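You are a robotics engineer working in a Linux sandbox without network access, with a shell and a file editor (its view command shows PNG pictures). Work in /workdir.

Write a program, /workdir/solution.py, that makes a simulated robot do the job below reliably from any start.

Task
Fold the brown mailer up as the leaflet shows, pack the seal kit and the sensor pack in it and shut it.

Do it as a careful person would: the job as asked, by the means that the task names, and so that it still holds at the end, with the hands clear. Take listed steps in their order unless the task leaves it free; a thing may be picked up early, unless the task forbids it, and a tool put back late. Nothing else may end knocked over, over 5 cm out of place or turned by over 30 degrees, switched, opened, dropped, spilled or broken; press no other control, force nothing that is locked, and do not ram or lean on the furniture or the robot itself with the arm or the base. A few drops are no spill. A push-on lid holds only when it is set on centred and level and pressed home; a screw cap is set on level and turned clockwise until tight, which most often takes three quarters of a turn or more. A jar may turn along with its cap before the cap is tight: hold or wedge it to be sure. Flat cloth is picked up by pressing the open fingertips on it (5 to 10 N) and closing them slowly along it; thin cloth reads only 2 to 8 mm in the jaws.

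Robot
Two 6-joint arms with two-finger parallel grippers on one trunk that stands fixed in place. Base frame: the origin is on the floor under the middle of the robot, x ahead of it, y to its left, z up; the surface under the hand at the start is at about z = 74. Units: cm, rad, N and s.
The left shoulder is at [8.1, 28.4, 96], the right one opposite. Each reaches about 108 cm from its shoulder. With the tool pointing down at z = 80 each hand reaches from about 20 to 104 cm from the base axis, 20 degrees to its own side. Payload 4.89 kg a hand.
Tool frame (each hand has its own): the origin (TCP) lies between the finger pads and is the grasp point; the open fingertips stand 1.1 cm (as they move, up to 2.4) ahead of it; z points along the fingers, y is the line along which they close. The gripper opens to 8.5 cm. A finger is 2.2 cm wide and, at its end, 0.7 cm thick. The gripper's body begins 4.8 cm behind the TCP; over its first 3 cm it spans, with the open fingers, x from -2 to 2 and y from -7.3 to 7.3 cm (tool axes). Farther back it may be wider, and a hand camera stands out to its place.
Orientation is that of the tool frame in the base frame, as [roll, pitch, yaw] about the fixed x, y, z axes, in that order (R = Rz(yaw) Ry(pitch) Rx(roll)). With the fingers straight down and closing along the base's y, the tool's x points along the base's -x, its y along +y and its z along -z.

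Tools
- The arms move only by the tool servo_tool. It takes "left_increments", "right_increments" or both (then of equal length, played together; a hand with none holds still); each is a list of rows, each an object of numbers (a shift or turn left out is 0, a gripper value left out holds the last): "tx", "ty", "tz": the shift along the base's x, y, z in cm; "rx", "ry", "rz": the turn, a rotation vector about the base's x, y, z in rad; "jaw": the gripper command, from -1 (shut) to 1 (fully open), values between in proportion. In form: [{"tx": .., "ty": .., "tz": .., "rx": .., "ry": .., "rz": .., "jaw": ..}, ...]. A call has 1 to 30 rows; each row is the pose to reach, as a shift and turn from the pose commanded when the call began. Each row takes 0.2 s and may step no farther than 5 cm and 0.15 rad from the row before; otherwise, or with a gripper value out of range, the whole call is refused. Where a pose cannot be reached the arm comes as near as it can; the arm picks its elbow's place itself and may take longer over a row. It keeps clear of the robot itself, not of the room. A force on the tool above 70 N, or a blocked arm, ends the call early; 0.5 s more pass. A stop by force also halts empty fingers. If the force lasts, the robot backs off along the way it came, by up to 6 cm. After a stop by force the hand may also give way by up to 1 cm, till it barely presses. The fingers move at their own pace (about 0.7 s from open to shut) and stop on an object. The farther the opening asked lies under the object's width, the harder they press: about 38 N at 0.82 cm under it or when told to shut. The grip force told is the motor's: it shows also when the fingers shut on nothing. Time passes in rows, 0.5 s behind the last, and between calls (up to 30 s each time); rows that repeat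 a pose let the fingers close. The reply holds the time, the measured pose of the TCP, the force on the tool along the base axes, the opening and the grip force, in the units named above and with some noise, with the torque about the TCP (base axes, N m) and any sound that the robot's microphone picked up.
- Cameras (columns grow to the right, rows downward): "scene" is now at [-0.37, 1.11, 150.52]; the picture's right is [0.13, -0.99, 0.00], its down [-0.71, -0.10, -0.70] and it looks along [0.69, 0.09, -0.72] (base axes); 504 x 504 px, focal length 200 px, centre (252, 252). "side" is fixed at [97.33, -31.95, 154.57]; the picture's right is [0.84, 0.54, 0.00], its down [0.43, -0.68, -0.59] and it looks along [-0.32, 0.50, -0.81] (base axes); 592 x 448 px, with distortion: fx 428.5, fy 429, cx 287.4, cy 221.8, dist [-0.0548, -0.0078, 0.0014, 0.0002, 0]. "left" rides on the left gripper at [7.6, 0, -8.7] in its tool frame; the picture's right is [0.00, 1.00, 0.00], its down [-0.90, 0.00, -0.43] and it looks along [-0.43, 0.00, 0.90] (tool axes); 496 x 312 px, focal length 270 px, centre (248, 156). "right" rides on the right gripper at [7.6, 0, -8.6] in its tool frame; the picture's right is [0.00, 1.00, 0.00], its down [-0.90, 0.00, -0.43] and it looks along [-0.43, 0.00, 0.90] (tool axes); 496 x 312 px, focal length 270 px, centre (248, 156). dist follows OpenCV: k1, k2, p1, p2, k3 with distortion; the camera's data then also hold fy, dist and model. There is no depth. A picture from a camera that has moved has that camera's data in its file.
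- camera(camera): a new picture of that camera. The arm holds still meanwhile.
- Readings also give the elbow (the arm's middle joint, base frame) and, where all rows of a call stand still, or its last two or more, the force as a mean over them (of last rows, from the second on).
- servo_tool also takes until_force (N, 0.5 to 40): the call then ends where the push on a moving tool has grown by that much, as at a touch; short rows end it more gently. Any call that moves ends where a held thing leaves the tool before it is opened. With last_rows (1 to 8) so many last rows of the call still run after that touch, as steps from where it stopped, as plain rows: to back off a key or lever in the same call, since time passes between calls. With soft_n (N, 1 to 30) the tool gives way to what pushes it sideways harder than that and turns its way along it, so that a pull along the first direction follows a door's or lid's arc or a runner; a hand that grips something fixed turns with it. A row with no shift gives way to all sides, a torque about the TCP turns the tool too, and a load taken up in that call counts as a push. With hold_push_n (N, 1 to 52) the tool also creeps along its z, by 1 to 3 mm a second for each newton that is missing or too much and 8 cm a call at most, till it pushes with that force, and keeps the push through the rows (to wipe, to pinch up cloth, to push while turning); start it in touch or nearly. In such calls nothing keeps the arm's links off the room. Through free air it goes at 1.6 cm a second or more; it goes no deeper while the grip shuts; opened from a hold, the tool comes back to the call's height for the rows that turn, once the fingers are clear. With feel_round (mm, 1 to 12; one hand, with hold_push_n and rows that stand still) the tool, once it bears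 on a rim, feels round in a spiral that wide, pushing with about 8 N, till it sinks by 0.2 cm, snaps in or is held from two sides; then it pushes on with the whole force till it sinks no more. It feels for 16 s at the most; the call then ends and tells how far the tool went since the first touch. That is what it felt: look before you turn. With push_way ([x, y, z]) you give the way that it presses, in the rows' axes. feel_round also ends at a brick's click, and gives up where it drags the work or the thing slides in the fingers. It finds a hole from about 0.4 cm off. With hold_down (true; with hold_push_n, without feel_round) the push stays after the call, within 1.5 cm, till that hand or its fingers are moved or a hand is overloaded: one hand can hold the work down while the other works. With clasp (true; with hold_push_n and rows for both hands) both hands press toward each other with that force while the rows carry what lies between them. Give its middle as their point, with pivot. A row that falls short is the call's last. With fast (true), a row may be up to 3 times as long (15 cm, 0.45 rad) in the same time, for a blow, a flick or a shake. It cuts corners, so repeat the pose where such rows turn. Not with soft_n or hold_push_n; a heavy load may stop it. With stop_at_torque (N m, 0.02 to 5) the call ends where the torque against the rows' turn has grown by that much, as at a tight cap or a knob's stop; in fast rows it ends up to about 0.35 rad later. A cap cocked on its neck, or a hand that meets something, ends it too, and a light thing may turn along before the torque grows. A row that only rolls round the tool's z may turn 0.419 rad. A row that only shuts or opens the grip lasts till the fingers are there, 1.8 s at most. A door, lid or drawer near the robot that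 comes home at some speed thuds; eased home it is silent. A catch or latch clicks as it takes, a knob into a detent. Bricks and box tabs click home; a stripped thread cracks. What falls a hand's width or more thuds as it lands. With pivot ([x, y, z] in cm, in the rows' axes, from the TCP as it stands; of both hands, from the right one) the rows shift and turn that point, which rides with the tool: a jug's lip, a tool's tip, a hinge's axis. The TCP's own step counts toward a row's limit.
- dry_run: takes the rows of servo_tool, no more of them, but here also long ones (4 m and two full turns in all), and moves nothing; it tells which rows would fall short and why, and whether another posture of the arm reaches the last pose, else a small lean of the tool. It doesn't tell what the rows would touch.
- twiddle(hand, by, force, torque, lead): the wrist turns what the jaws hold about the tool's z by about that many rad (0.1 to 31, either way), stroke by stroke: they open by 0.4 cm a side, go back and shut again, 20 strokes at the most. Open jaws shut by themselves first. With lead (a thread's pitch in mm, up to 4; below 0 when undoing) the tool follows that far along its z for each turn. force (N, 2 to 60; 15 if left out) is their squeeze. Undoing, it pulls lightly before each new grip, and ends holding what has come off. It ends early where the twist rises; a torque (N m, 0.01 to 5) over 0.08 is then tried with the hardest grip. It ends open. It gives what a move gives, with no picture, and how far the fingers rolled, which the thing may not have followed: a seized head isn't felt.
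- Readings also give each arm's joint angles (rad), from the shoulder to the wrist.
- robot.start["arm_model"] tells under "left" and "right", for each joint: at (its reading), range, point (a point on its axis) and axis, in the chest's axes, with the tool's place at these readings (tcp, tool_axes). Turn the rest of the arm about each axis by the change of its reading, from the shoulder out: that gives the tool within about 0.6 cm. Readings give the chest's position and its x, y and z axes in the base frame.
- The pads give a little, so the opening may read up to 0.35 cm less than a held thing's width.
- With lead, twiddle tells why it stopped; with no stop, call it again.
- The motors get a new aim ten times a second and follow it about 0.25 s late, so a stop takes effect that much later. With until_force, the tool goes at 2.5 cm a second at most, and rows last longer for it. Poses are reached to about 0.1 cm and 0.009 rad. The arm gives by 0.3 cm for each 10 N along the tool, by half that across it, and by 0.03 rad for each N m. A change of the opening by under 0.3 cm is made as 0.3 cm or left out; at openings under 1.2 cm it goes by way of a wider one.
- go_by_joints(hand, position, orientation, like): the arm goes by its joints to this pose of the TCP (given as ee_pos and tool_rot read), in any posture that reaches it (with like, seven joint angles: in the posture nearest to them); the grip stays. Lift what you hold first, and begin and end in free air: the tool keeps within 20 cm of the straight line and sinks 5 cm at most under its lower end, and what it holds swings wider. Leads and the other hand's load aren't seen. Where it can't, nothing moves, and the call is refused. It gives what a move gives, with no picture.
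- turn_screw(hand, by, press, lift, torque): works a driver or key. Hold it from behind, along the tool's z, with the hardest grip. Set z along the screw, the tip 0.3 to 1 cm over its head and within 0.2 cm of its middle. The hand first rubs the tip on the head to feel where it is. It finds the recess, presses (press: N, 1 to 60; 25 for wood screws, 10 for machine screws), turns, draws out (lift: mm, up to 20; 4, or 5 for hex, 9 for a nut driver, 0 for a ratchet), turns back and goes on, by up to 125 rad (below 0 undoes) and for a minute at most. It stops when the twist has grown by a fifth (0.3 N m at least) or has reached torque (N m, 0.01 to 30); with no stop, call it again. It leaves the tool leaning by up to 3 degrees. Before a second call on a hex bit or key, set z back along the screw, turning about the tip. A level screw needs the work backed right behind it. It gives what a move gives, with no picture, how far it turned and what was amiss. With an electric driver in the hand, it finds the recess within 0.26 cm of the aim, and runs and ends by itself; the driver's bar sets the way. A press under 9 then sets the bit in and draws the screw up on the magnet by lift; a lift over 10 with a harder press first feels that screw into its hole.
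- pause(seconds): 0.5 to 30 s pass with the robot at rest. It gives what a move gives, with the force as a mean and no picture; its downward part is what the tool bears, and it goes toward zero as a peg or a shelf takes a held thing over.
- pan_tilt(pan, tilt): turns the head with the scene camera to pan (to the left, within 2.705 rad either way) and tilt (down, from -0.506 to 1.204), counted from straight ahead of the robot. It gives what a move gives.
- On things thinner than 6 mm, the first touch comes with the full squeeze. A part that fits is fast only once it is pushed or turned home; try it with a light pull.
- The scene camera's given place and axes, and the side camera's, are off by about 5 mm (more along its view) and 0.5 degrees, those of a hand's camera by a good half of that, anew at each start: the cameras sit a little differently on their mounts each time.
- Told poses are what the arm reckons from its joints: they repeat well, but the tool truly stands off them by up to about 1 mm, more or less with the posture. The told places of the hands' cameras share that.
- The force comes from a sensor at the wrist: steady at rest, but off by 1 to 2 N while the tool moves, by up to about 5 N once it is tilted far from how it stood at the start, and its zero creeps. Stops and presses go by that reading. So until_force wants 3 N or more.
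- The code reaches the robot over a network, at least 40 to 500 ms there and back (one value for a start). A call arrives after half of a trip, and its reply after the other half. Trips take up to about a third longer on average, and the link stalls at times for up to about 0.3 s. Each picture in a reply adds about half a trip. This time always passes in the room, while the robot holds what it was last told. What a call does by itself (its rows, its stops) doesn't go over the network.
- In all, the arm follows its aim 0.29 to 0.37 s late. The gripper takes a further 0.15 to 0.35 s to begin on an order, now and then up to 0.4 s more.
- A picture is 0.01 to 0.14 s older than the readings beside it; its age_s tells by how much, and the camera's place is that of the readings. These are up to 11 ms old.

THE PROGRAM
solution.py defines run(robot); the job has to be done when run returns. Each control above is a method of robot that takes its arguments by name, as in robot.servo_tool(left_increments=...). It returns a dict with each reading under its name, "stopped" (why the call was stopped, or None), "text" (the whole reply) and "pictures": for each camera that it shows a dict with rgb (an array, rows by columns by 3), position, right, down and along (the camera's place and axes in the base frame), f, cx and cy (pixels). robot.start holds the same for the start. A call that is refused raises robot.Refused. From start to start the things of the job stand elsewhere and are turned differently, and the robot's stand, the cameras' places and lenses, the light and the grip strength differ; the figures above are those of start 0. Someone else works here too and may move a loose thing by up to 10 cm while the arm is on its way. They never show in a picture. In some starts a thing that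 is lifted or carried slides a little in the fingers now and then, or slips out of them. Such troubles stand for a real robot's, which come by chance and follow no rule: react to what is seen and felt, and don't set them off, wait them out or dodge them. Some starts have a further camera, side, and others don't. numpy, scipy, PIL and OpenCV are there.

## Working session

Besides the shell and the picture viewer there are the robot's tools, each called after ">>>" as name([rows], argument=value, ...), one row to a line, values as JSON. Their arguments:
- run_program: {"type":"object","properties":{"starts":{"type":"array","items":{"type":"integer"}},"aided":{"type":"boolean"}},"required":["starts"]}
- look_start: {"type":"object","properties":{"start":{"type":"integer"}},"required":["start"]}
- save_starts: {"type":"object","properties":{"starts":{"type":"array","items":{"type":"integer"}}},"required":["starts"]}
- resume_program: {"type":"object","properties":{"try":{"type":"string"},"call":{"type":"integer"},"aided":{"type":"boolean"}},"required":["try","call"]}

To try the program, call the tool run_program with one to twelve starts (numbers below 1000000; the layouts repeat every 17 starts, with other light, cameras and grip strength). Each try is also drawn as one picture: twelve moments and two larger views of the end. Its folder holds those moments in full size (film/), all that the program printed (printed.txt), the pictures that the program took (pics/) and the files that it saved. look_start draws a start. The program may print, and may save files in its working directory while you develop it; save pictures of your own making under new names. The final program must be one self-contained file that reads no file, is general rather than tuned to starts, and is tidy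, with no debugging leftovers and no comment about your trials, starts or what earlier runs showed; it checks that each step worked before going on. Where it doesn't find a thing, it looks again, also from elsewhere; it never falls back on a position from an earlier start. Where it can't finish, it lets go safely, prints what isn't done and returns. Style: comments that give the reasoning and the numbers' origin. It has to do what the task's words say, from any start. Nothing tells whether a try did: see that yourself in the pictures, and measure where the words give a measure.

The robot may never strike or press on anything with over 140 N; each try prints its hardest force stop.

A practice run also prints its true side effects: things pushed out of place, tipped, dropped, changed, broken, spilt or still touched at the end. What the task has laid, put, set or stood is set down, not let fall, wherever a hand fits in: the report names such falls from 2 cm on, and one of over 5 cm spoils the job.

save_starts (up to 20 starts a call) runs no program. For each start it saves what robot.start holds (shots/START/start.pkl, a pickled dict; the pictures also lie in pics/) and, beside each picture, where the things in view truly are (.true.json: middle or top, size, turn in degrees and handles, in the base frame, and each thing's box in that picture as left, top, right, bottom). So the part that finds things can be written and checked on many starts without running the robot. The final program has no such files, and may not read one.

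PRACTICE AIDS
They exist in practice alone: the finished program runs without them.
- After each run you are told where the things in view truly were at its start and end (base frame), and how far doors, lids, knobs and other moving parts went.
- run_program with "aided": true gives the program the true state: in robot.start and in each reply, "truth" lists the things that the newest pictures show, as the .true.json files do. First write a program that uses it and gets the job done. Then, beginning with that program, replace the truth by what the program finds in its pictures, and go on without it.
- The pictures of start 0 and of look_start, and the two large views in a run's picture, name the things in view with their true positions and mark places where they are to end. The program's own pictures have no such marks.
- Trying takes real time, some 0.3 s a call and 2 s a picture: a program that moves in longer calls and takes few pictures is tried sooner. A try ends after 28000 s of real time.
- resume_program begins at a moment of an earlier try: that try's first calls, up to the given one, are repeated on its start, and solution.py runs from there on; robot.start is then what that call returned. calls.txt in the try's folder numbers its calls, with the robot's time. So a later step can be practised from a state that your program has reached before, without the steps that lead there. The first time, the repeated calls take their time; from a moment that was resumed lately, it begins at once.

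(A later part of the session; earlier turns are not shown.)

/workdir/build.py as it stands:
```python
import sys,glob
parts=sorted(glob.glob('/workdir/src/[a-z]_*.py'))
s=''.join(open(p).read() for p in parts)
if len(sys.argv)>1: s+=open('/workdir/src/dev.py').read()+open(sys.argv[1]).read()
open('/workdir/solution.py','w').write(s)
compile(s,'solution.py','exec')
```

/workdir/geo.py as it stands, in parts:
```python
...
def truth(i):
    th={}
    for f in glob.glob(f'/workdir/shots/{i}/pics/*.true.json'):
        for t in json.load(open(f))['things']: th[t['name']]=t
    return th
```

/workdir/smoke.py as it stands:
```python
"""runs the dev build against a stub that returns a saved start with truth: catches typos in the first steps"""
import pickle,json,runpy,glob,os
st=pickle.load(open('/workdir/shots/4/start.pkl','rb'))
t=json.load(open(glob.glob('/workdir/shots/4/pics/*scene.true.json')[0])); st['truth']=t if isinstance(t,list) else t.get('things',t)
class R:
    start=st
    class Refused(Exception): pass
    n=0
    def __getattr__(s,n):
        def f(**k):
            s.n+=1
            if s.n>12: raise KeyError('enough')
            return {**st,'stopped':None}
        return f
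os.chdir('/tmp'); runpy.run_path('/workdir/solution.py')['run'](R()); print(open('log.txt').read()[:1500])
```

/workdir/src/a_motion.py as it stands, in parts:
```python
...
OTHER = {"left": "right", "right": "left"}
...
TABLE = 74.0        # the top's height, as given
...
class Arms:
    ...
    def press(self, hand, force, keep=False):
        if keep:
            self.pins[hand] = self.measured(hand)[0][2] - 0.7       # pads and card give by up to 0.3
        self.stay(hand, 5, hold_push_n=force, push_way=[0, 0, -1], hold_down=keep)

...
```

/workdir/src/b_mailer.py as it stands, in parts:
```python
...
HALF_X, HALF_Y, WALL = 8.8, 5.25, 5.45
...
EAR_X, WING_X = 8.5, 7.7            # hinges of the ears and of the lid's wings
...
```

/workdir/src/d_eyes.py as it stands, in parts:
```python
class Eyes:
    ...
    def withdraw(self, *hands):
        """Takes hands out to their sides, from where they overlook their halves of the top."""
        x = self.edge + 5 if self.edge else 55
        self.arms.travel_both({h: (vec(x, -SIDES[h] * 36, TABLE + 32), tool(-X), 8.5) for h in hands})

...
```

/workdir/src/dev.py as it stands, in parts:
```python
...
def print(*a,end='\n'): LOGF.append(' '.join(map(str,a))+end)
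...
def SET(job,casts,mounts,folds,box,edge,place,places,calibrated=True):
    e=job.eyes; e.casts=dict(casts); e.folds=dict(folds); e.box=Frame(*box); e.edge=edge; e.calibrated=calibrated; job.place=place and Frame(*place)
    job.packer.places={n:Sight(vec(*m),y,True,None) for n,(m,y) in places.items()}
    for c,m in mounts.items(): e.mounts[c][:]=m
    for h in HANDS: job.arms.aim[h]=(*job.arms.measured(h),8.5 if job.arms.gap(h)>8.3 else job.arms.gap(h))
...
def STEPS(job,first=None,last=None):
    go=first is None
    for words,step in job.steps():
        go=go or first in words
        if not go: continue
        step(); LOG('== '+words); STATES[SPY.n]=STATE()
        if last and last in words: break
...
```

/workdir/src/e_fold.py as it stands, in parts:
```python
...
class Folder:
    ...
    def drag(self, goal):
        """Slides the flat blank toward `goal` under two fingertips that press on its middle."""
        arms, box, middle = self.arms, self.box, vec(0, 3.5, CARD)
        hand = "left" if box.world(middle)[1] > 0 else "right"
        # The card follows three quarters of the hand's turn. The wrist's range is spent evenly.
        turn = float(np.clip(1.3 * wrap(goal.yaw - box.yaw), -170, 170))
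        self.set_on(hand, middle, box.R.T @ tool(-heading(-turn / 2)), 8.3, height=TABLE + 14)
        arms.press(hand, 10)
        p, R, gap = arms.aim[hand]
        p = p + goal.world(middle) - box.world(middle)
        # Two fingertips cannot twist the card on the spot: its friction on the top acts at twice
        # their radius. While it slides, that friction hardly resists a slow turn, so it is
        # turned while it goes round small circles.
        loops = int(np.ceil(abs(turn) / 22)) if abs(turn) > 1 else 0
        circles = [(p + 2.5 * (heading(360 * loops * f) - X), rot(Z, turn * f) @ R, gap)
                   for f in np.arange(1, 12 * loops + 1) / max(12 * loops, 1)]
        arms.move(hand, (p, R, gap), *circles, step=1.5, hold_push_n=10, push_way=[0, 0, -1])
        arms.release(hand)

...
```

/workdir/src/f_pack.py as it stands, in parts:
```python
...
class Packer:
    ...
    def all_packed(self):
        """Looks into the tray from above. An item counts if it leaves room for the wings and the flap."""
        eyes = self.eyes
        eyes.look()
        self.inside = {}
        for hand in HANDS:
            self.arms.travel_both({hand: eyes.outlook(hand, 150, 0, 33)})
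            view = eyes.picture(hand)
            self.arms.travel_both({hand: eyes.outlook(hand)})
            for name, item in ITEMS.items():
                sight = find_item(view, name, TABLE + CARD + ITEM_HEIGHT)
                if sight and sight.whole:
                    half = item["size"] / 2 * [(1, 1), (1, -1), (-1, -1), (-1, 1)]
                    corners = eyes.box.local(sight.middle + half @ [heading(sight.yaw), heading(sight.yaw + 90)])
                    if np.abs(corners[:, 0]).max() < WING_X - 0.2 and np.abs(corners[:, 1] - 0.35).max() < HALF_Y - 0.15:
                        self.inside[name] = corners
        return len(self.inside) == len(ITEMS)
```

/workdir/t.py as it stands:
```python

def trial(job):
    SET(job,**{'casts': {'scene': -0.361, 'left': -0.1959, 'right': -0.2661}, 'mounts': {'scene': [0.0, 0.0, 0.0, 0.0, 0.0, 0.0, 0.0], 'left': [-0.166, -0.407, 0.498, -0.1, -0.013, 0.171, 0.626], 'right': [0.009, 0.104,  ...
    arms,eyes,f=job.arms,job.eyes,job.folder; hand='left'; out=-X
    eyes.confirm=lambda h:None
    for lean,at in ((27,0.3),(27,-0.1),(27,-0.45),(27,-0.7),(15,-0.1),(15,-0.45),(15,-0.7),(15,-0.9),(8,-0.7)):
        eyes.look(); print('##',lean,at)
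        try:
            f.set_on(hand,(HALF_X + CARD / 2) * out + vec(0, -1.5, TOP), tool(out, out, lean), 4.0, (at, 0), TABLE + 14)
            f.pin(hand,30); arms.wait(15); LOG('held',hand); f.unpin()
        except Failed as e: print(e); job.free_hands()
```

```bash
cd /workdir && for d in runs/039_* runs/032_* runs/030_* runs/038_*; do python3 -c "
d=eval(open('$d/states.txt').read()); print('$d', [round(v['edge'],1) for v in d.values()][:1])"; done; python3 -c "
import geo
for i in range(17):
    T=geo.truth(i); print(i,T['brown mailer']['centre'],T['brown mailer']['yaw'], [k for k in T if 'mailer' not in k])
"; grep -n "def clear" -A28 kin.py
```

```text
runs/039_start102 [50.6]
runs/039_start103 [45.1]
runs/039_start104 [65.7]
runs/039_start105 [45.2]
runs/039_start107 [60.4]
runs/039_start111 [55.4]
runs/032_start10 [50.2]
runs/032_start6 [60.6]
runs/032_start7 [50.0]
runs/038_start13 [45.6]
0 [72.9, 17.4, 74.1] 177.0 ['seal kit', 'sensor pack']
1 [62.0, 2.3, 74.1] -156.0 ['seal kit', 'sensor pack']
2 [78.4, -1.3, 74.1] -69.0 ['seal kit', 'sensor pack']
3 [62.1, -1.8, 74.1] -99.0 ['seal kit', 'sensor pack']
4 [67.7, 4.4, 74.1] -135.0 ['seal kit', 'sensor pack']
5 [83.6, 2.9, 74.1] 55.0 ['seal kit', 'sensor pack']
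6 [76.7, -12.5, 74.1] -59.0 ['seal kit', 'sensor pack']
7 [67.2, -2.6, 74.1] -28.0 ['seal kit', 'sensor pack']
8 [73.3, -7.2, 74.1] -73.0 ['seal kit', 'sensor pack']
9 [74.2, 10.0, 74.1] -160.0 ['seal kit', 'sensor pack']
10 [73.0, 8.9, 74.1] -155.0 ['seal kit', 'sensor pack']
11 [72.1, 0.1, 74.1] 46.0 ['seal kit', 'sensor pack']
12 [59.0, 4.7, 74.1] -50.0 ['seal kit', 'sensor pack']
13 [67.8, 6.5, 74.1] 12.0 ['seal kit', 'sensor pack']
14 [75.0, 8.7, 74.1] 17.0 ['seal kit', 'sensor pack']
15 [69.4, -3.9, 74.1] -100.0 ['seal kit', 'sensor pack']
16 [70.3, 10.4, 74.1] -108.0 ['seal kit', 'sensor pack']
41:def clear(ql,qr,jl=-1,jr=-1):
42-    a,b=ARM['left'].caps(ql,jl),ARM['right'].caps(qr,jr)
43-    return min((segd(x[0],x[1],y[0],y[1])-x[2]-y[2],n,m) for n,x in a.items() for m,y in b.items())
44-def low(h,q,j=-1):
45-    return min((min(c[0][2],c[1][2])-c[2]-74,n) for n,c in ARM[h].caps(q,j).items() if n[0] not in 'fk' or n=='fore')
46-if __name__=='__main__':
47-    ql=np.array([0.403, 1.281, 0.0, 0.442, 1.3, 1.471, 0.227])[IDX]; qr=np.array([0.702, 0.728, 0.0, 2.005, 3.267, 2.103, 0.703])[IDX]
48-    print(ARM['left'].fk(ql)[0],ARM['right'].fk(qr)[0],clear(ql,qr,0.6,0))Traceback (most recent call last):
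  File "<string>", line 2, in <module>
    d=eval(open('runs/030_start4/states.txt').read()); print('runs/030_start4', [round(v['edge'],1) for v in d.values()][:1])
           ~~~~^^^^^^^^^^^^^^^^^^^^^^^^^^^^^^
FileNotFoundError: [Errno 2] No such file or directory: 'runs/030_start4/states.txt'
Traceback (most recent call last):
  File "<string>", line 2, in <module>
    d=eval(open('runs/030_start5/states.txt').read()); print('runs/030_start5', [round(v['edge'],1) for v in d.values()][:1])
           ~~~~^^^^^^^^^^^^^^^^^^^^^^^^^^^^^^
FileNotFoundError: [Errno 2] No such file or directory: 'runs/030_start5/states.txt'
Traceback (most recent call last):
  File "<string>", line 2, in <module>
    d=eval(open('runs/030_start6/states.txt').read()); print('runs/030_start6', [round(v['edge'],1) for v in d.values()][:1])
           ~~~~^^^^^^^^^^^^^^^^^^^^^^^^^^^^^^
FileNotFoundError: [Errno 2] No such file or directory: 'runs/030_start6/states.txt'
Traceback (most recent call last):
  File "<string>", line 2, in <module>
    d=eval(open('runs/030_start7/states.txt').read()); print('runs/030_start7', [round(v['edge'],1) for v in d.values()][:1])
           ~~~~^^^^^^^^^^^^^^^^^^^^^^^^^^^^^^
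FileNotFoundError: [Errno 2] No such file or directory: 'runs/030_start7/states.txt'
Traceback (most recent call last):
  File "<string>", line 2, in <module>
    d=eval(open('runs/030_start8/states.txt').read()); print('runs/030_start8', [round(v['edge'],1) for v in d.values()][:1])
           ~~~~^^^^^^^^^^^^^^^^^^^^^^^^^^^^^^
FileNotFoundError: [Errno 2] No such file or directory: 'runs/030_start8/states.txt'
Traceback (most recent call last):
  File "<string>", line 2, in <module>
    d=eval(open('runs/030_start9/states.txt').read()); print('runs/030_start9', [round(v['edge'],1) for v in d.values()][:1])
           ~~~~^^^^^^^^^^^^^^^^^^^^^^^^^^^^^^
FileNotFoundError: [Errno 2] No such file or directory: 'runs/030_start9/states.txt'
```

```bash
cd /workdir && python3 - <<'EOF'
def sub(path, old, new):
    s=open(path).read(); assert s.count(old)==1,(path,old,s.count(old)); open(path,'w').write(s.replace(old,new))
sub('src/e_fold.py','''8.3, height=TABLE + 14)
        arms.press(hand, 10)''','''8.3, height=TABLE + 14)
        self.eyes.withdraw(OTHER[hand])
        arms.press(hand, 10)''')
d=eval(open('runs/039_start107/states.txt').read())
open('t.py','w').write(f"\ndef trial(job):\n    SET(job,**{d[344]!r})\n    STEPS(job,'pack the seal')\n")
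EOF
python3 build.py; (python3 fake.py 0:60.4 2>&1 | head -4 > /tmp/f1.txt & python3 fake.py 6:60.6 2>&1 | head -4 > /tmp/f2.txt; wait; cat /tmp/f1.txt /tmp/f2.txt); python3 build.py t.py
```

```text
1141 340
   raise_front/sweep fa/fb 2.62 5
   roll_side kn/box 2.09 14
   roll_side/move_by kn/box 3.43 1
1105 328
   raise_front/sweep fa/fb 2.62 5
   roll_side kn/box 2.09 14
   roll_side/move_by kn/box 3.43 1
```

>>> resume_program(try="039_start107", call=344, aided=true)

```text
start 107: the program ran to its end; ended at 1401 s after 143 calls; force stops 0; side effects: none; picture: runs/041_start107/film.png
truly, at the start (base frame, cm): brown mailer middle [83.6, 2.9, 74.1], turned 55.0 degrees; seal kit middle [67.7, 37.4, 74.8], turned -110.0 degrees; brown mailer inside top [83.3, 3.1, 74.3], turned 55.0 degrees; sensor pack middle [75.0, -28.9, 74.8], turned -80.0 degrees; brown mailer right lid wing middle [76.2, 20.0, 74.1], turned to 0.0 degrees (shut 90.0, open 0.0); brown mailer left inner wall middle [73.4, -11.6, 74.1], turned to 0.0 degrees (shut 90.0, open 0.0); brown mailer tuck flap middle [64.5, 16.3, 74.1], turned to -0.0 degrees (shut 90.0, open 0.0); brown mailer left wall top middle [75.1, -9.1, 74.1], turned to 0.0 degrees (shut 90.0, open 0.0); brown mailer left outer wall middle [76.9, -6.6, 74.1], turned to -0.0 degrees (shut 90.0, open 0.0); brown mailer lid middle [70.6, 12.0, 74.1], turned to -0.0 degrees (shut 90.0, open 0.0); brown mailer left front ear middle [83.8, -10.4, 74.1], turned to -0.0 degrees (shut 90.0, open 0.0); brown mailer right back ear middle [83.4, 16.2, 74.1], turned to 0.0 degrees (shut 90.0, open 0.0); brown mailer left back ear middle [70.9, -1.4, 74.1], turned to 0.0 degrees (shut 90.0, open 0.0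); brown mailer back wall middle [77.0, 7.5, 74.1], turned to -0.0 degrees (shut 90.0, open 0.0); brown mailer left lid wing middle [65.0, 4.1, 74.1], turned to 0.0 degrees (shut 90.0, open 0.0); brown mailer right inner wall middle [93.8, 17.4, 74.1], turned to 0.0 degrees (shut 90.0, open 0.0)
truly, at the end (base frame, cm): brown mailer middle [69.2, -2.8, 74.1], turned -89.0 degrees; seal kit middle [69.4, 0.8, 75.1], turned -178.0 degrees; brown mailer inside top [69.6, -2.8, 74.3], turned -89.0 degrees; sensor pack middle [69.6, -5.8, 75.1], turned 1.0 degrees; brown mailer right wall top middle [69.3, -11.3, 79.7], turned to 83.8 degrees (shut 90.0, open 0.0); brown mailer right outer wall middle [69.3, -11.7, 76.9], turned to 89.5 degrees (shut 90.0, open 0.0); brown mailer right inner wall middle [69.3, -11.0, 77.0], turned to 95.4 degrees (shut 90.0, open 0.0); brown mailer right lid wing middle [69.3, -10.4, 77.4], turned to 93.3 degrees (shut 90.0, open 0.0); brown mailer left wall top middle [69.0, 5.7, 79.7], turned to 83.2 degrees (shut 90.0, open 0.0); brown mailer left outer wall middle [69.0, 6.0, 76.9], turned to 89.5 degrees (shut 90.0, open 0.0); brown mailer left front ear middle [66.0, 5.7, 76.8], turned to 89.5 degrees (shut 90.0, open 0.0); brown mailer left inner wall middle [69.0, 5.3, 77.0], turned to 96.0 degrees (shut 90.0, open 0.0); brown mailer left lid wing middle [69.1, 4.7, 77.4], turned to 94.0 degrees (shut 90.0, open 0.0); brown mailer left back ear middle [71.9, 5.7, 76.7], turned to 89.5 degrees (shut 90.0, open 0.0); brown mailer lid middle [69.2, -2.8, 79.4], turned to 91.5 degrees (shut 90.0, open 0.0); brown mailer front wall middle [63.9, -2.9, 76.9], turned to 89.5 degrees (shut 90.0, open 0.0)
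truly, parts that move: brown mailer right lid wing turns from 90 (shut) to 0 (open) degrees: 0 at the start, -1.5 to 157.9 on the way, 93.3 at the end; brown mailer left inner wall turns from 90 (shut) to 0 (open) degrees: 0 at the start, 0 to 108.9 on the way, 96 at the end; brown mailer tuck flap turns from 90 (shut) to 0 (open) degrees: -0 at the start, -0 to 115.4 on the way, 88 at the end; brown mailer left wall top turns from 90 (shut) to 0 (open) degrees: 0 at the start, -0.7 to 98.2 on the way, 83.2 at the end; brown mailer left outer wall turns from 90 (shut) to 0 (open) degrees: -0 at the start, -0.1 to 90.6 on the way, 89.5 at the end; brown mailer lid turns from 90 (shut) to 0 (open) degrees: -0 at the start, -7.8 to 91.5 on the way, 91.5 at the end; brown mailer left front ear turns from 90 (shut) to 0 (open) degrees: -0 at the start, -17.9 to 150.8 on the way, 89.5 at the end; brown mailer right back ear turns from 90 (shut) to 0 (open) degrees: 0 at the start, -16.4 to 149.4 on the way, 89.5 at the end
143 == take the hands away M[ 0.  -0.1] 0 F90 B91 Lid92 T88 lG94 rG93 lfe90 lbe90 lO90 lW83 lI96 rfe89 rbe90 rO90 rW84 rI95
```

```bash
cd /workdir && sed 's/ lfe.*//; s/array//g' runs/041_start107/log.txt | grep -v "approach/travel" | cut -c1-150 | tail -92
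```

```text
27 JUMP seal kit [69.0, -0.9, 75.1] 180.0 -> [69.0, 0.8, 75.1] -179.0 [([69., -4., 77.]), ([ 60., -20., 109.])]
27 . pack/push_aside l[1.08 0.28 0.8 ] F[ 0.2  0.2 -0.6] g0.00/30 M[ 0.  -0.1] 0 F89 B89
28 . pack/push_aside l[ 1.18 -0.97  9.76] F[ 0.5  0.3 -0.6] g0.00/29 M[ 0.  -0.1] 0 F89 B89
31 SEEN t1066 [68.8 -2.8] -90.1 q0.98 err [0.03 0.1 ] -0.1 B90/89
34 ITEM all_packed seal kit [69.1  0.8] 1 True 0.91 err [ 0.08 -0.05] -0 z75.1
34 ITEM all_packed sensor pack not seen
37 ITEM all_packed seal kit [69.   0.8] 1 True 0.91 err [0.03 0.  ] -0 z75.1
37 ITEM all_packed sensor pack not seen
37 INSIDE {'seal kit': (([-6.2, -3.4]), ([-1.1,  3.9]))}
38 . pick/travel r[38.28 17.41 10.48] F[ 1.  -0.7 -1.2] g8.50/0 M[-0.  -0.1] 0 F89 B89
39 ITEM pick sensor pack [ 86.7 -41.1] 180 True 0.97 err [ 0.06 -0.02] -0 z74.8
40 . put_in/pick r[38.23 17.88  3.05] F[ 1.  -0.7 -0.9] g7.04/0 M[-0.  -0.1] 0 F89 B89
41 . put_in/pick r[38.22 17.88  0.98] F[ 0.8 -0.9 -0.8] g7.04/0 M[-0.  -0.1] 0 F89 B89
42 . put_in/pick r[38.23 17.96  0.41] F[ 0.8 -0.9 -0.8] g4.32/21 M[-0.  -0.1] 0 F89 B89
43 JUMP sensor pack [86.6, -41.2, 74.8] 0.0 -> [68.2, -22.9, 76.6] 0.0 [([ 60.,  15., 109.]), ([ 68., -23.,  78.])]
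43 . pack/put_in r[20.03 -0.53  2.15] F[ 0.7 -0.5 -1.8] g4.32/21 M[-0.  -0.1] 0 F89 B89
44 ITEM slide sensor pack [ 68.3 -22.9] 180 True 0.99 err [ 0.1  -0.04] -0 z76.6
44 SLIDE [ 0.01 -0.08  0.07]
46 FIT confirm t1098 [68.8 -2.9] -89.8 q1.00 err [0.1  0.07] 0.2 
47 JUMP sensor pack [68.2, -22.9, 76.6] 0.0 -> [68.3, -5.9, 82.5] 0.0 [([ 60.,  15., 109.]), ([68., -6., 84.])]
47 . pack/put_in r[ 3.04 -0.51  8.13] F[ 0.8 -0.8 -1.5] g4.32/21 M[-0.  -0.1] 0 F89 B89
48 ITEM slide sensor pack [68.4 -5.9] 180 True 1.0 err [ 0.08 -0.04] -0 z82.5
48 SLIDE [ 0.06 -0.07  0.03]
49 . pack/put_in r[2.97 0.34 8.17] F[ 1.  -0.6 -1.9] g4.32/22 M[-0.  -0.1] 0 F89 B89
50 JUMP sensor pack [69.1, -5.8, 82.6] 0.0 -> [69.1, -5.8, 75.4] 0.0 [([ 60.,  15., 109.]), ([69., -5., 77.])]
50 . put_in/set_down! r[2.96 0.39 1.01] F[ 0.7 -0.4 -1.5] g4.32/22 M[-0.  -0.1] 0 F89 B89
51 . put_in/set_down r[2.93 0.37 1.13] F[ 0.7 -0.9 -1.1] g4.96/0 M[-0.  -0.1] 0 F89 B89
52 . put_in/set_down r[ 2.94  0.3  10.19] F[ 0.8 -0.5 -1.6] g4.96/0 M[-0.  -0.1] 0 F89 B89
55 SEEN t1117 [68.8 -2.8] -90.1 q0.99 err [0.01 0.09] -0.1 B90/89
58 ITEM all_packed seal kit [69.1  0.7] 1 True 0.91 err [ 0.09 -0.06] -0 z75.1
58 ITEM all_packed sensor pack [69.2 -5.9] 180 True 0.94 err [ 0.11 -0.08] -0 z75.1
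61 ITEM all_packed seal kit [69.   0.8] 1 True 0.9 err [ 0.02 -0.01] -0 z75.1
61 ITEM all_packed sensor pack [69.1 -5.8] 180 True 0.93 err [ 0.04 -0.01] -0 z75.1
61 INSIDE {'seal kit': (([-6.2, -3.4]), ([-1.1,  3.9])), 'sensor pack': (([ 0.8, -3.6]), ([5.2, 4.4]))}
61 == pack the seal kit and the sensor pack M[-0.  -0.1] 0 F89 B89
63 . set_on/approach r[ 9.14 -1.64  6.96] F[ 0.8 -0.6  0.2] g4.00/0 M[-0.  -0.1] 0 F89 B89
64 . set_on/land! r[ 9.13 -1.6   5.75] F[ 0.5 -1.3  1.4] g4.00/1 M[-0.  -0.1] 0 F89 B89
66 FIT confirm t1145 [68.8 -2.9] -90.2 q1.00 err [0.07 0.09] -0.2 
67 . pin_rim/press r[ 9.12 -1.59  5.63] F[ 0.3 -5.  28.1] g4.00/6 M[-0.  0.] 0 F89 B89
69 . swing/approach l[-10.41   8.39   9.21] F[ 1.3  0.  -4.2] g0.00/29 M[-0.  0.] 0 F89 B89
70 . fold_wing/swing l[-5.13  3.07  9.16] F[ 0.1  0.  -1.2] g0.00/28 M[-0.1 -0.1] 1 F89 B89 Lid-3 lG159 rG-2
72 . fold_wing/swing l[-10.3    2.95   9.17] F[ 1.9  0.1 -3.7] g0.00/28 M[-0.1  0. ] 1 F89 B89 Lid-3 lG94 rG-2
73 . fold_wing/move_by l[-14.29   2.95  11.11] F[ 1.8  0.3 -3.9] g0.00/29 M[-0.1  0. ] 1 F89 B89 Lid-2 lG94 rG-2
75 . unpin/release r[ 9.17 -1.93  8.59] F[ 0.7 -1.2  0. ] g4.05/0 M[-0.1 -0.1] 1 F89 B89 lG94 rG-2
76 SINK right 0.17
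79 SEEN t1195 [68.8 -2.7] -88.8 q0.99 err [0.   0.12] 0.2 lG96/94 B88/89
79 == fold the left wing M[-0.  -0.1] -0 F89 B89 lG94 rG-2
81 . set_on/approach l[-9.12 -1.61  6.89] F[ 1.1  0.2 -1.2] g4.00/0 M[-0.  -0.1] -0 F89 B89 lG94 rG-2
82 . set_on/land! l[-9.12 -1.56  5.79] F[ 0.5 -0.  -0.5] g4.00/0 M[-0.  -0.1] -0 F89 B89 lG94 rG-2
84 FIT confirm t1210 [68.8 -2.6] -89.3 q0.99 err [-0.11  0.13] -0.1 
85 . pin_rim/press l[-9.02 -1.58  5.69] F[ 0.4 -5.1 30.7] g3.96/10 M[-0.  -0.1] -0 F90 B89 lG94 rG-2
87 . swing/approach r[10.3   8.44  9.2 ] F[ 0.3 -1.7  1. ] g0.00/28 M[-0.  -0.1] -0 F90 B90 lG94 rG-2
88 . fold_wing/swing r[4.99 3.09 9.27] F[ 2.  -1.4 -0.5] g0.00/29 M[ 0. -0.] -0 F90 B90 Lid-2 lG94 rG158
90 . fold_wing/swing r[10.17  2.98  9.26] F[-0.  -1.9  0.3] g0.00/29 M[ 0. -0.] -0 F90 B90 Lid-2 lG94 rG93
91 . fold_wing/move_by r[14.23  2.97 11.22] F[ 0.2 -1.5  1. ] g0.00/29 M[ 0. -0.] -0 F90 B90 Lid-2 lG94 rG93
93 . unpin/release l[-9.03 -1.9   8.66] F[ 0.9  0.1 -1.4] g3.88/0 M[ 0. -0.] -0 F90 B90 lG94 rG93
94 SINK left 0.14
97 SEEN t1259 [68.9 -2.7] -89.3 q1.00 err [0.04 0.06] 0.1 rG94/93 B88/90
97 == fold the right wing M[-0.  -0.1] 0 F90 B90 lG94 rG93
99 . set_on/approach l[-9.17 -1.61  7.03] F[ 0.7  0.3 -1. ] g3.96/0 M[-0.  -0.1] 0 F90 B89 lG94 rG93
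100 . set_on/land! l[-9.15 -1.57  5.77] F[ 0.5 -0.  -0.7] g3.96/0 M[-0.  -0.1] 0 F90 B89 lG94 rG93
102 FIT confirm t1275 [68.9 -2.6] -89.8 q1.00 err [-0.08  0.11] -0.6 
103 . pin_rim/press l[-9.08 -1.53  5.69] F[ 0.9 -4.7 30.4] g4.11/8 M[-0.  -0.1] 0 F90 B89 lG94 rG93
105 . crease_flap/approach r[ 0.97  5.65 17.43] F[ 0.8 -0.8  0. ] g7.04/0 M[-0.  -0.1] 0 F90 B89 lG94 rG93
106 . fold/crease_flap r[ 0.98  5.69 16.49] F[ 0.7 -1.  -0.6] g0.32/31 M[-0.  -0.1] 0 F90 B89 Lid-2 lG94 rG93
107 . fold/crease_flap r[ 0.95  6.75 15.82] F[ 3.9 -2.5  2.7] g0.27/30 M[0.1 0.1] 0 F90 B87 Lid-8 T93 lG94 rG93
109 . fold/crease_flap r[ 0.94  5.73 16.46] F[-1.2 -1.1 -4.4] g0.27/31 M[0.1 0.2] 0 F90 B89 Lid-2 T44 lG94 rG93
110 . fold/crease_flap r[ 0.94  5.69 17.05] F[ 1.8 -0.3 -2.1] g4.00/0 M[0.1 0.2] 0 F90 B89 T44 lG94 rG93
111 . fold/crease_flap r[ 0.9   1.73 21.6 ] F[ 1.2 -0.3 -1.4] g4.00/0 M[0.1 0.2] 0 F90 B89 T44 lG94 rG93
113 . unpin/release l[-9.09 -1.82  8.69] F[ 1.3  0.6 -1.3] g3.88/0 M[0.1 0.1] 0 F90 B89 T44 lG94 rG93
114 SINK left 0.13
117 SEEN t1312 [69.1 -2.7] -88.8 q1.00 err [-0.07  0.05] -0.1 Lid0/-1 T46/44 B88/89
117 == crease the flap M[ 0.1 -0.1] -0 F90 B89 T44 lG94 rG93
119 . set_on/approach l[-9.15 -1.62  6.93] F[ 0.6  0.3 -1.2] g3.96/0 M[ 0.1 -0.1] -0 F90 B89 T44 lG94 rG93
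120 . set_on/land! l[-9.19 -1.62  5.74] F[ 0.9  0.4 -1. ] g3.96/0 M[ 0.1 -0.1] -0 F90 B89 T44 lG94 rG93
122 FIT confirm t1329 [69.1 -2.7] -89.0 q1.00 err [-0.12  0.07] -0.4 
123 . pin_rim/press l[-9.1  -1.56  5.67] F[ 0.8 -4.8 30.7] g4.11/9 M[ 0.1 -0.1] -0 F90 B89 T44 lG94 rG93
124 . tuck_flap/travel r[-0.13  8.19 19.16] F[ 0.6 -0.9  0.2] g4.00/0 M[ 0.1 -0.1] -0 F90 B89 T44 lG94 rG93
126 . shut_lid/tuck_flap r[-0.1  -2.38  7.43] F[0.6 1.1 0.6] g4.11/4 M[ 0.1 -0.1] -0 F90 B91 Lid64 T115 lG94 rG93
127 . shut_lid/tuck_flap r[-0.09 -2.56  7.33] F[1.1 0.3 1.3] g4.17/4 M[ 0.1 -0.1] -0 F90 B91 Lid65 T112 lG94 rG93
128 . shut_lid/tuck_flap r[-0.1  -2.75  7.26] F[ 1.8 -0.9  2. ] g4.17/4 M[ 0.1 -0.1] -0 F90 B91 Lid68 T108 lG94 rG93
130 . shut_lid/tuck_flap r[-0.1  -2.91  7.15] F[-1.4 -2.4  2.2] g4.08/2 M[ 0.1 -0.1] -0 F90 B91 Lid72 T102 lG94 rG93
131 . shut_lid/tuck_flap r[-0.03 -2.97  6.9 ] F[ 0.1 -0.5  2. ] g4.00/1 M[ 0.1 -0.1] -0 F90 B91 Lid77 T100 lG94 rG93
132 . shut_lid/tuck_flap r[-0.01 -3.09  6.65] F[ 2.  -1.9  2.1] g4.00/2 M[ 0.1 -0.1] -0 F90 B91 Lid81 T97 lG94 rG93
133 . shut_lid/tuck_flap r[-0.02 -3.15  6.18] F[ 0.3 -0.5  1.8] g4.00/1 M[ 0.1 -0.1] -0 F90 B91 Lid86 T94 lG94 rG93
134 . fold/shut_lid r[-0.01 -3.13  5.59] F[ 1.3 -1.6  9.1] g4.00/1 M[ 0.1 -0.1] -0 F90 B91 Lid92 T88 lG94 rG93
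136 . shut_lid/move_by r[-0.01 -3.15 10.18] F[ 0.1 -0.6 -1.2] g4.00/0 M[ 0.1 -0.1] -0 F90 B91 Lid92 T88 lG94 rG93
138 . unpin/release l[-9.1  -1.88  8.69] F[ 1.3  0.1 -1.6] g4.00/0 M[0.1 0.1] -0 F90 B91 Lid92 T88 lG94 rG93
139 SINK left 0.12
142 SEEN t1394 [69.3 -2.8] -89.4 q1.00 err [-0.02  0.06] -0.3 Lid90/92 T84/88 B90/91
142 == shut the lid M[ 0.  -0.1] 0 F90 B91 Lid92 T88 lG94 rG93
143 == take the hands away M[ 0.  -0.1] 0 F90 B91 Lid92 T88 lG94 rG93
```

```bash
cd /workdir && cp -r src src_bak5 && python3 build.py && wc -l solution.py && awk 'length>120{print FILENAME": "FNR": "length}' solution.py; grep -n -i -E "trial|start [0-9]|run [0-9]|debug|earlier|truth|open\(|pickle" solution.py; python3 -m pyflakes solution.py 2>&1 | head; sed -n '/^class Job/,$p' solution.py | sed -n '75,135p'
```

```text
1387 solution.py
solution.py: 1232: 121
1363:        def reopen():
python3.13: No module named pyflakes
        self.bring_to_place(1.0, 5)

    def fold(self, hand, pin, bend, hinges, prepare=lambda: None):
        """`hand` bends while the other pins. `hinges` gives each angle: (as a rule, at least)."""
        eyes = self.eyes
        limits = {hinge: least for hinge, (_, least) in hinges.items() if least is not None}

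        def act():
            prepare()
            self.bring_to_place()
            pin(OTHER[hand])
            bend(hand)
            eyes.folds.update({hinge: usual for hinge, (usual, _) in hinges.items()})
            self.folder.unpin(OTHER[hand])

        def folded():
            eyes.look(*limits)
            return all(eyes.folds[hinge] >= least for hinge, least in limits.items())
        self.repeat(act, folded)

    def pack(self):
        def act():
            self.bring_to_place()
            self.packer.pack()
        self.repeat(act, self.packer.all_packed, 12)

    def steps(self):
        f = self.folder

        def fold(*how):
            return partial(self.fold, *how)

        def ears(hand, walls):
            return {"front": (walls, 60), "back": (walls, 70),
                    f"{hand} front ear": (90, 70), f"{hand} back ear": (90, 70)}
        steps = [("lay the blank ready", self.get_ready),
                 ("raise the front wall", fold("right", f.pin_base, f.raise_front, {"front": (86, 70)})),
                 ("raise the back wall", fold("left", f.pin_near_side, f.raise_back, {"back": (85, 76)})),
                 ("turn the box", self.turn_box),
                 ("fold the right ears in", fold("right", f.pin_inside, f.fold_ears, ears("right", 79))),
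                 ("fold the left ears in", fold("left", f.pin_inside, f.fold_last_ears, ears("left", 85)))]
        for hand in HANDS:
            rolled = {f"{hand} outer": (90, 80), f"{hand} rim": (85, None), f"{hand} inner": (95, None)}
            steps += [(f"raise the {hand} side", fold(hand, f.pin_inside, f.raise_side, {f"{hand} outer": (50, 30)})),
                      (f"roll the {hand} side in", fold(hand, f.pin_inside, f.roll_side, rolled))]
        steps.append(("pack the seal kit and the sensor pack", self.pack))
        for hand in HANDS:
            steps.append((f"fold the {hand} wing", fold(hand, f.pin_rim, f.fold_wing, {f"{hand} wing": (95, 85)})))
        crease = fold("right", f.pin_rim, f.crease_flap, {"lid": (0, -10), "flap": (44, 32)})

        def reopen():
            """A lid whose flap has missed the tray stands half open; creasing anew draws it upright."""
            if self.eyes.folds["lid"] > 15 and not f.flap_inside():
                crease()
        steps += [("crease the flap", crease),
                  ("shut the lid", fold("right", f.pin_rim, f.shut_lid, {"lid": (91, 85), "flap": (88, 70)}, reopen)),
                  ("take the hands away", partial(self.eyes.withdraw, *HANDS))]
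        return steps


def run(robot):
```

```bash
cd /workdir && python3 - <<'EOF'
def sub(path, old, new):
    s=open(path).read(); assert s.count(old)==1,(path,old,s.count(old)); open(path,'w').write(s.replace(old,new))
sub('src/f_pack.py','''                    if np.abs(corners[:, 0]).max() < WING_X - 0.2 and np.abs(corners[:, 1] - 0.35).max() < HALF_Y - 0.15:
''','''                    if (np.abs(corners[:, :2] - (0, 0.35)) < (WING_X - 0.5, HALF_Y - 0.15)).all():
''')
sub('src/g_job.py','''        """`hand` bends while the other pins. `hinges` gives each angle: (as a rule, at least)."""''',
'''        """`hand` bends while the other pins. `hinges` gives each angle: (as a rule, at least).
        One without a least is hidden from the cameras and is checked by touch in `bend`."""''')
EOF
python3 build.py && python3 smoke.py 2>&1 | tail -2
```

```text
               ^^^^^^^^^^^^^^^^^^^^^^^^
KeyError: 'enough'
```

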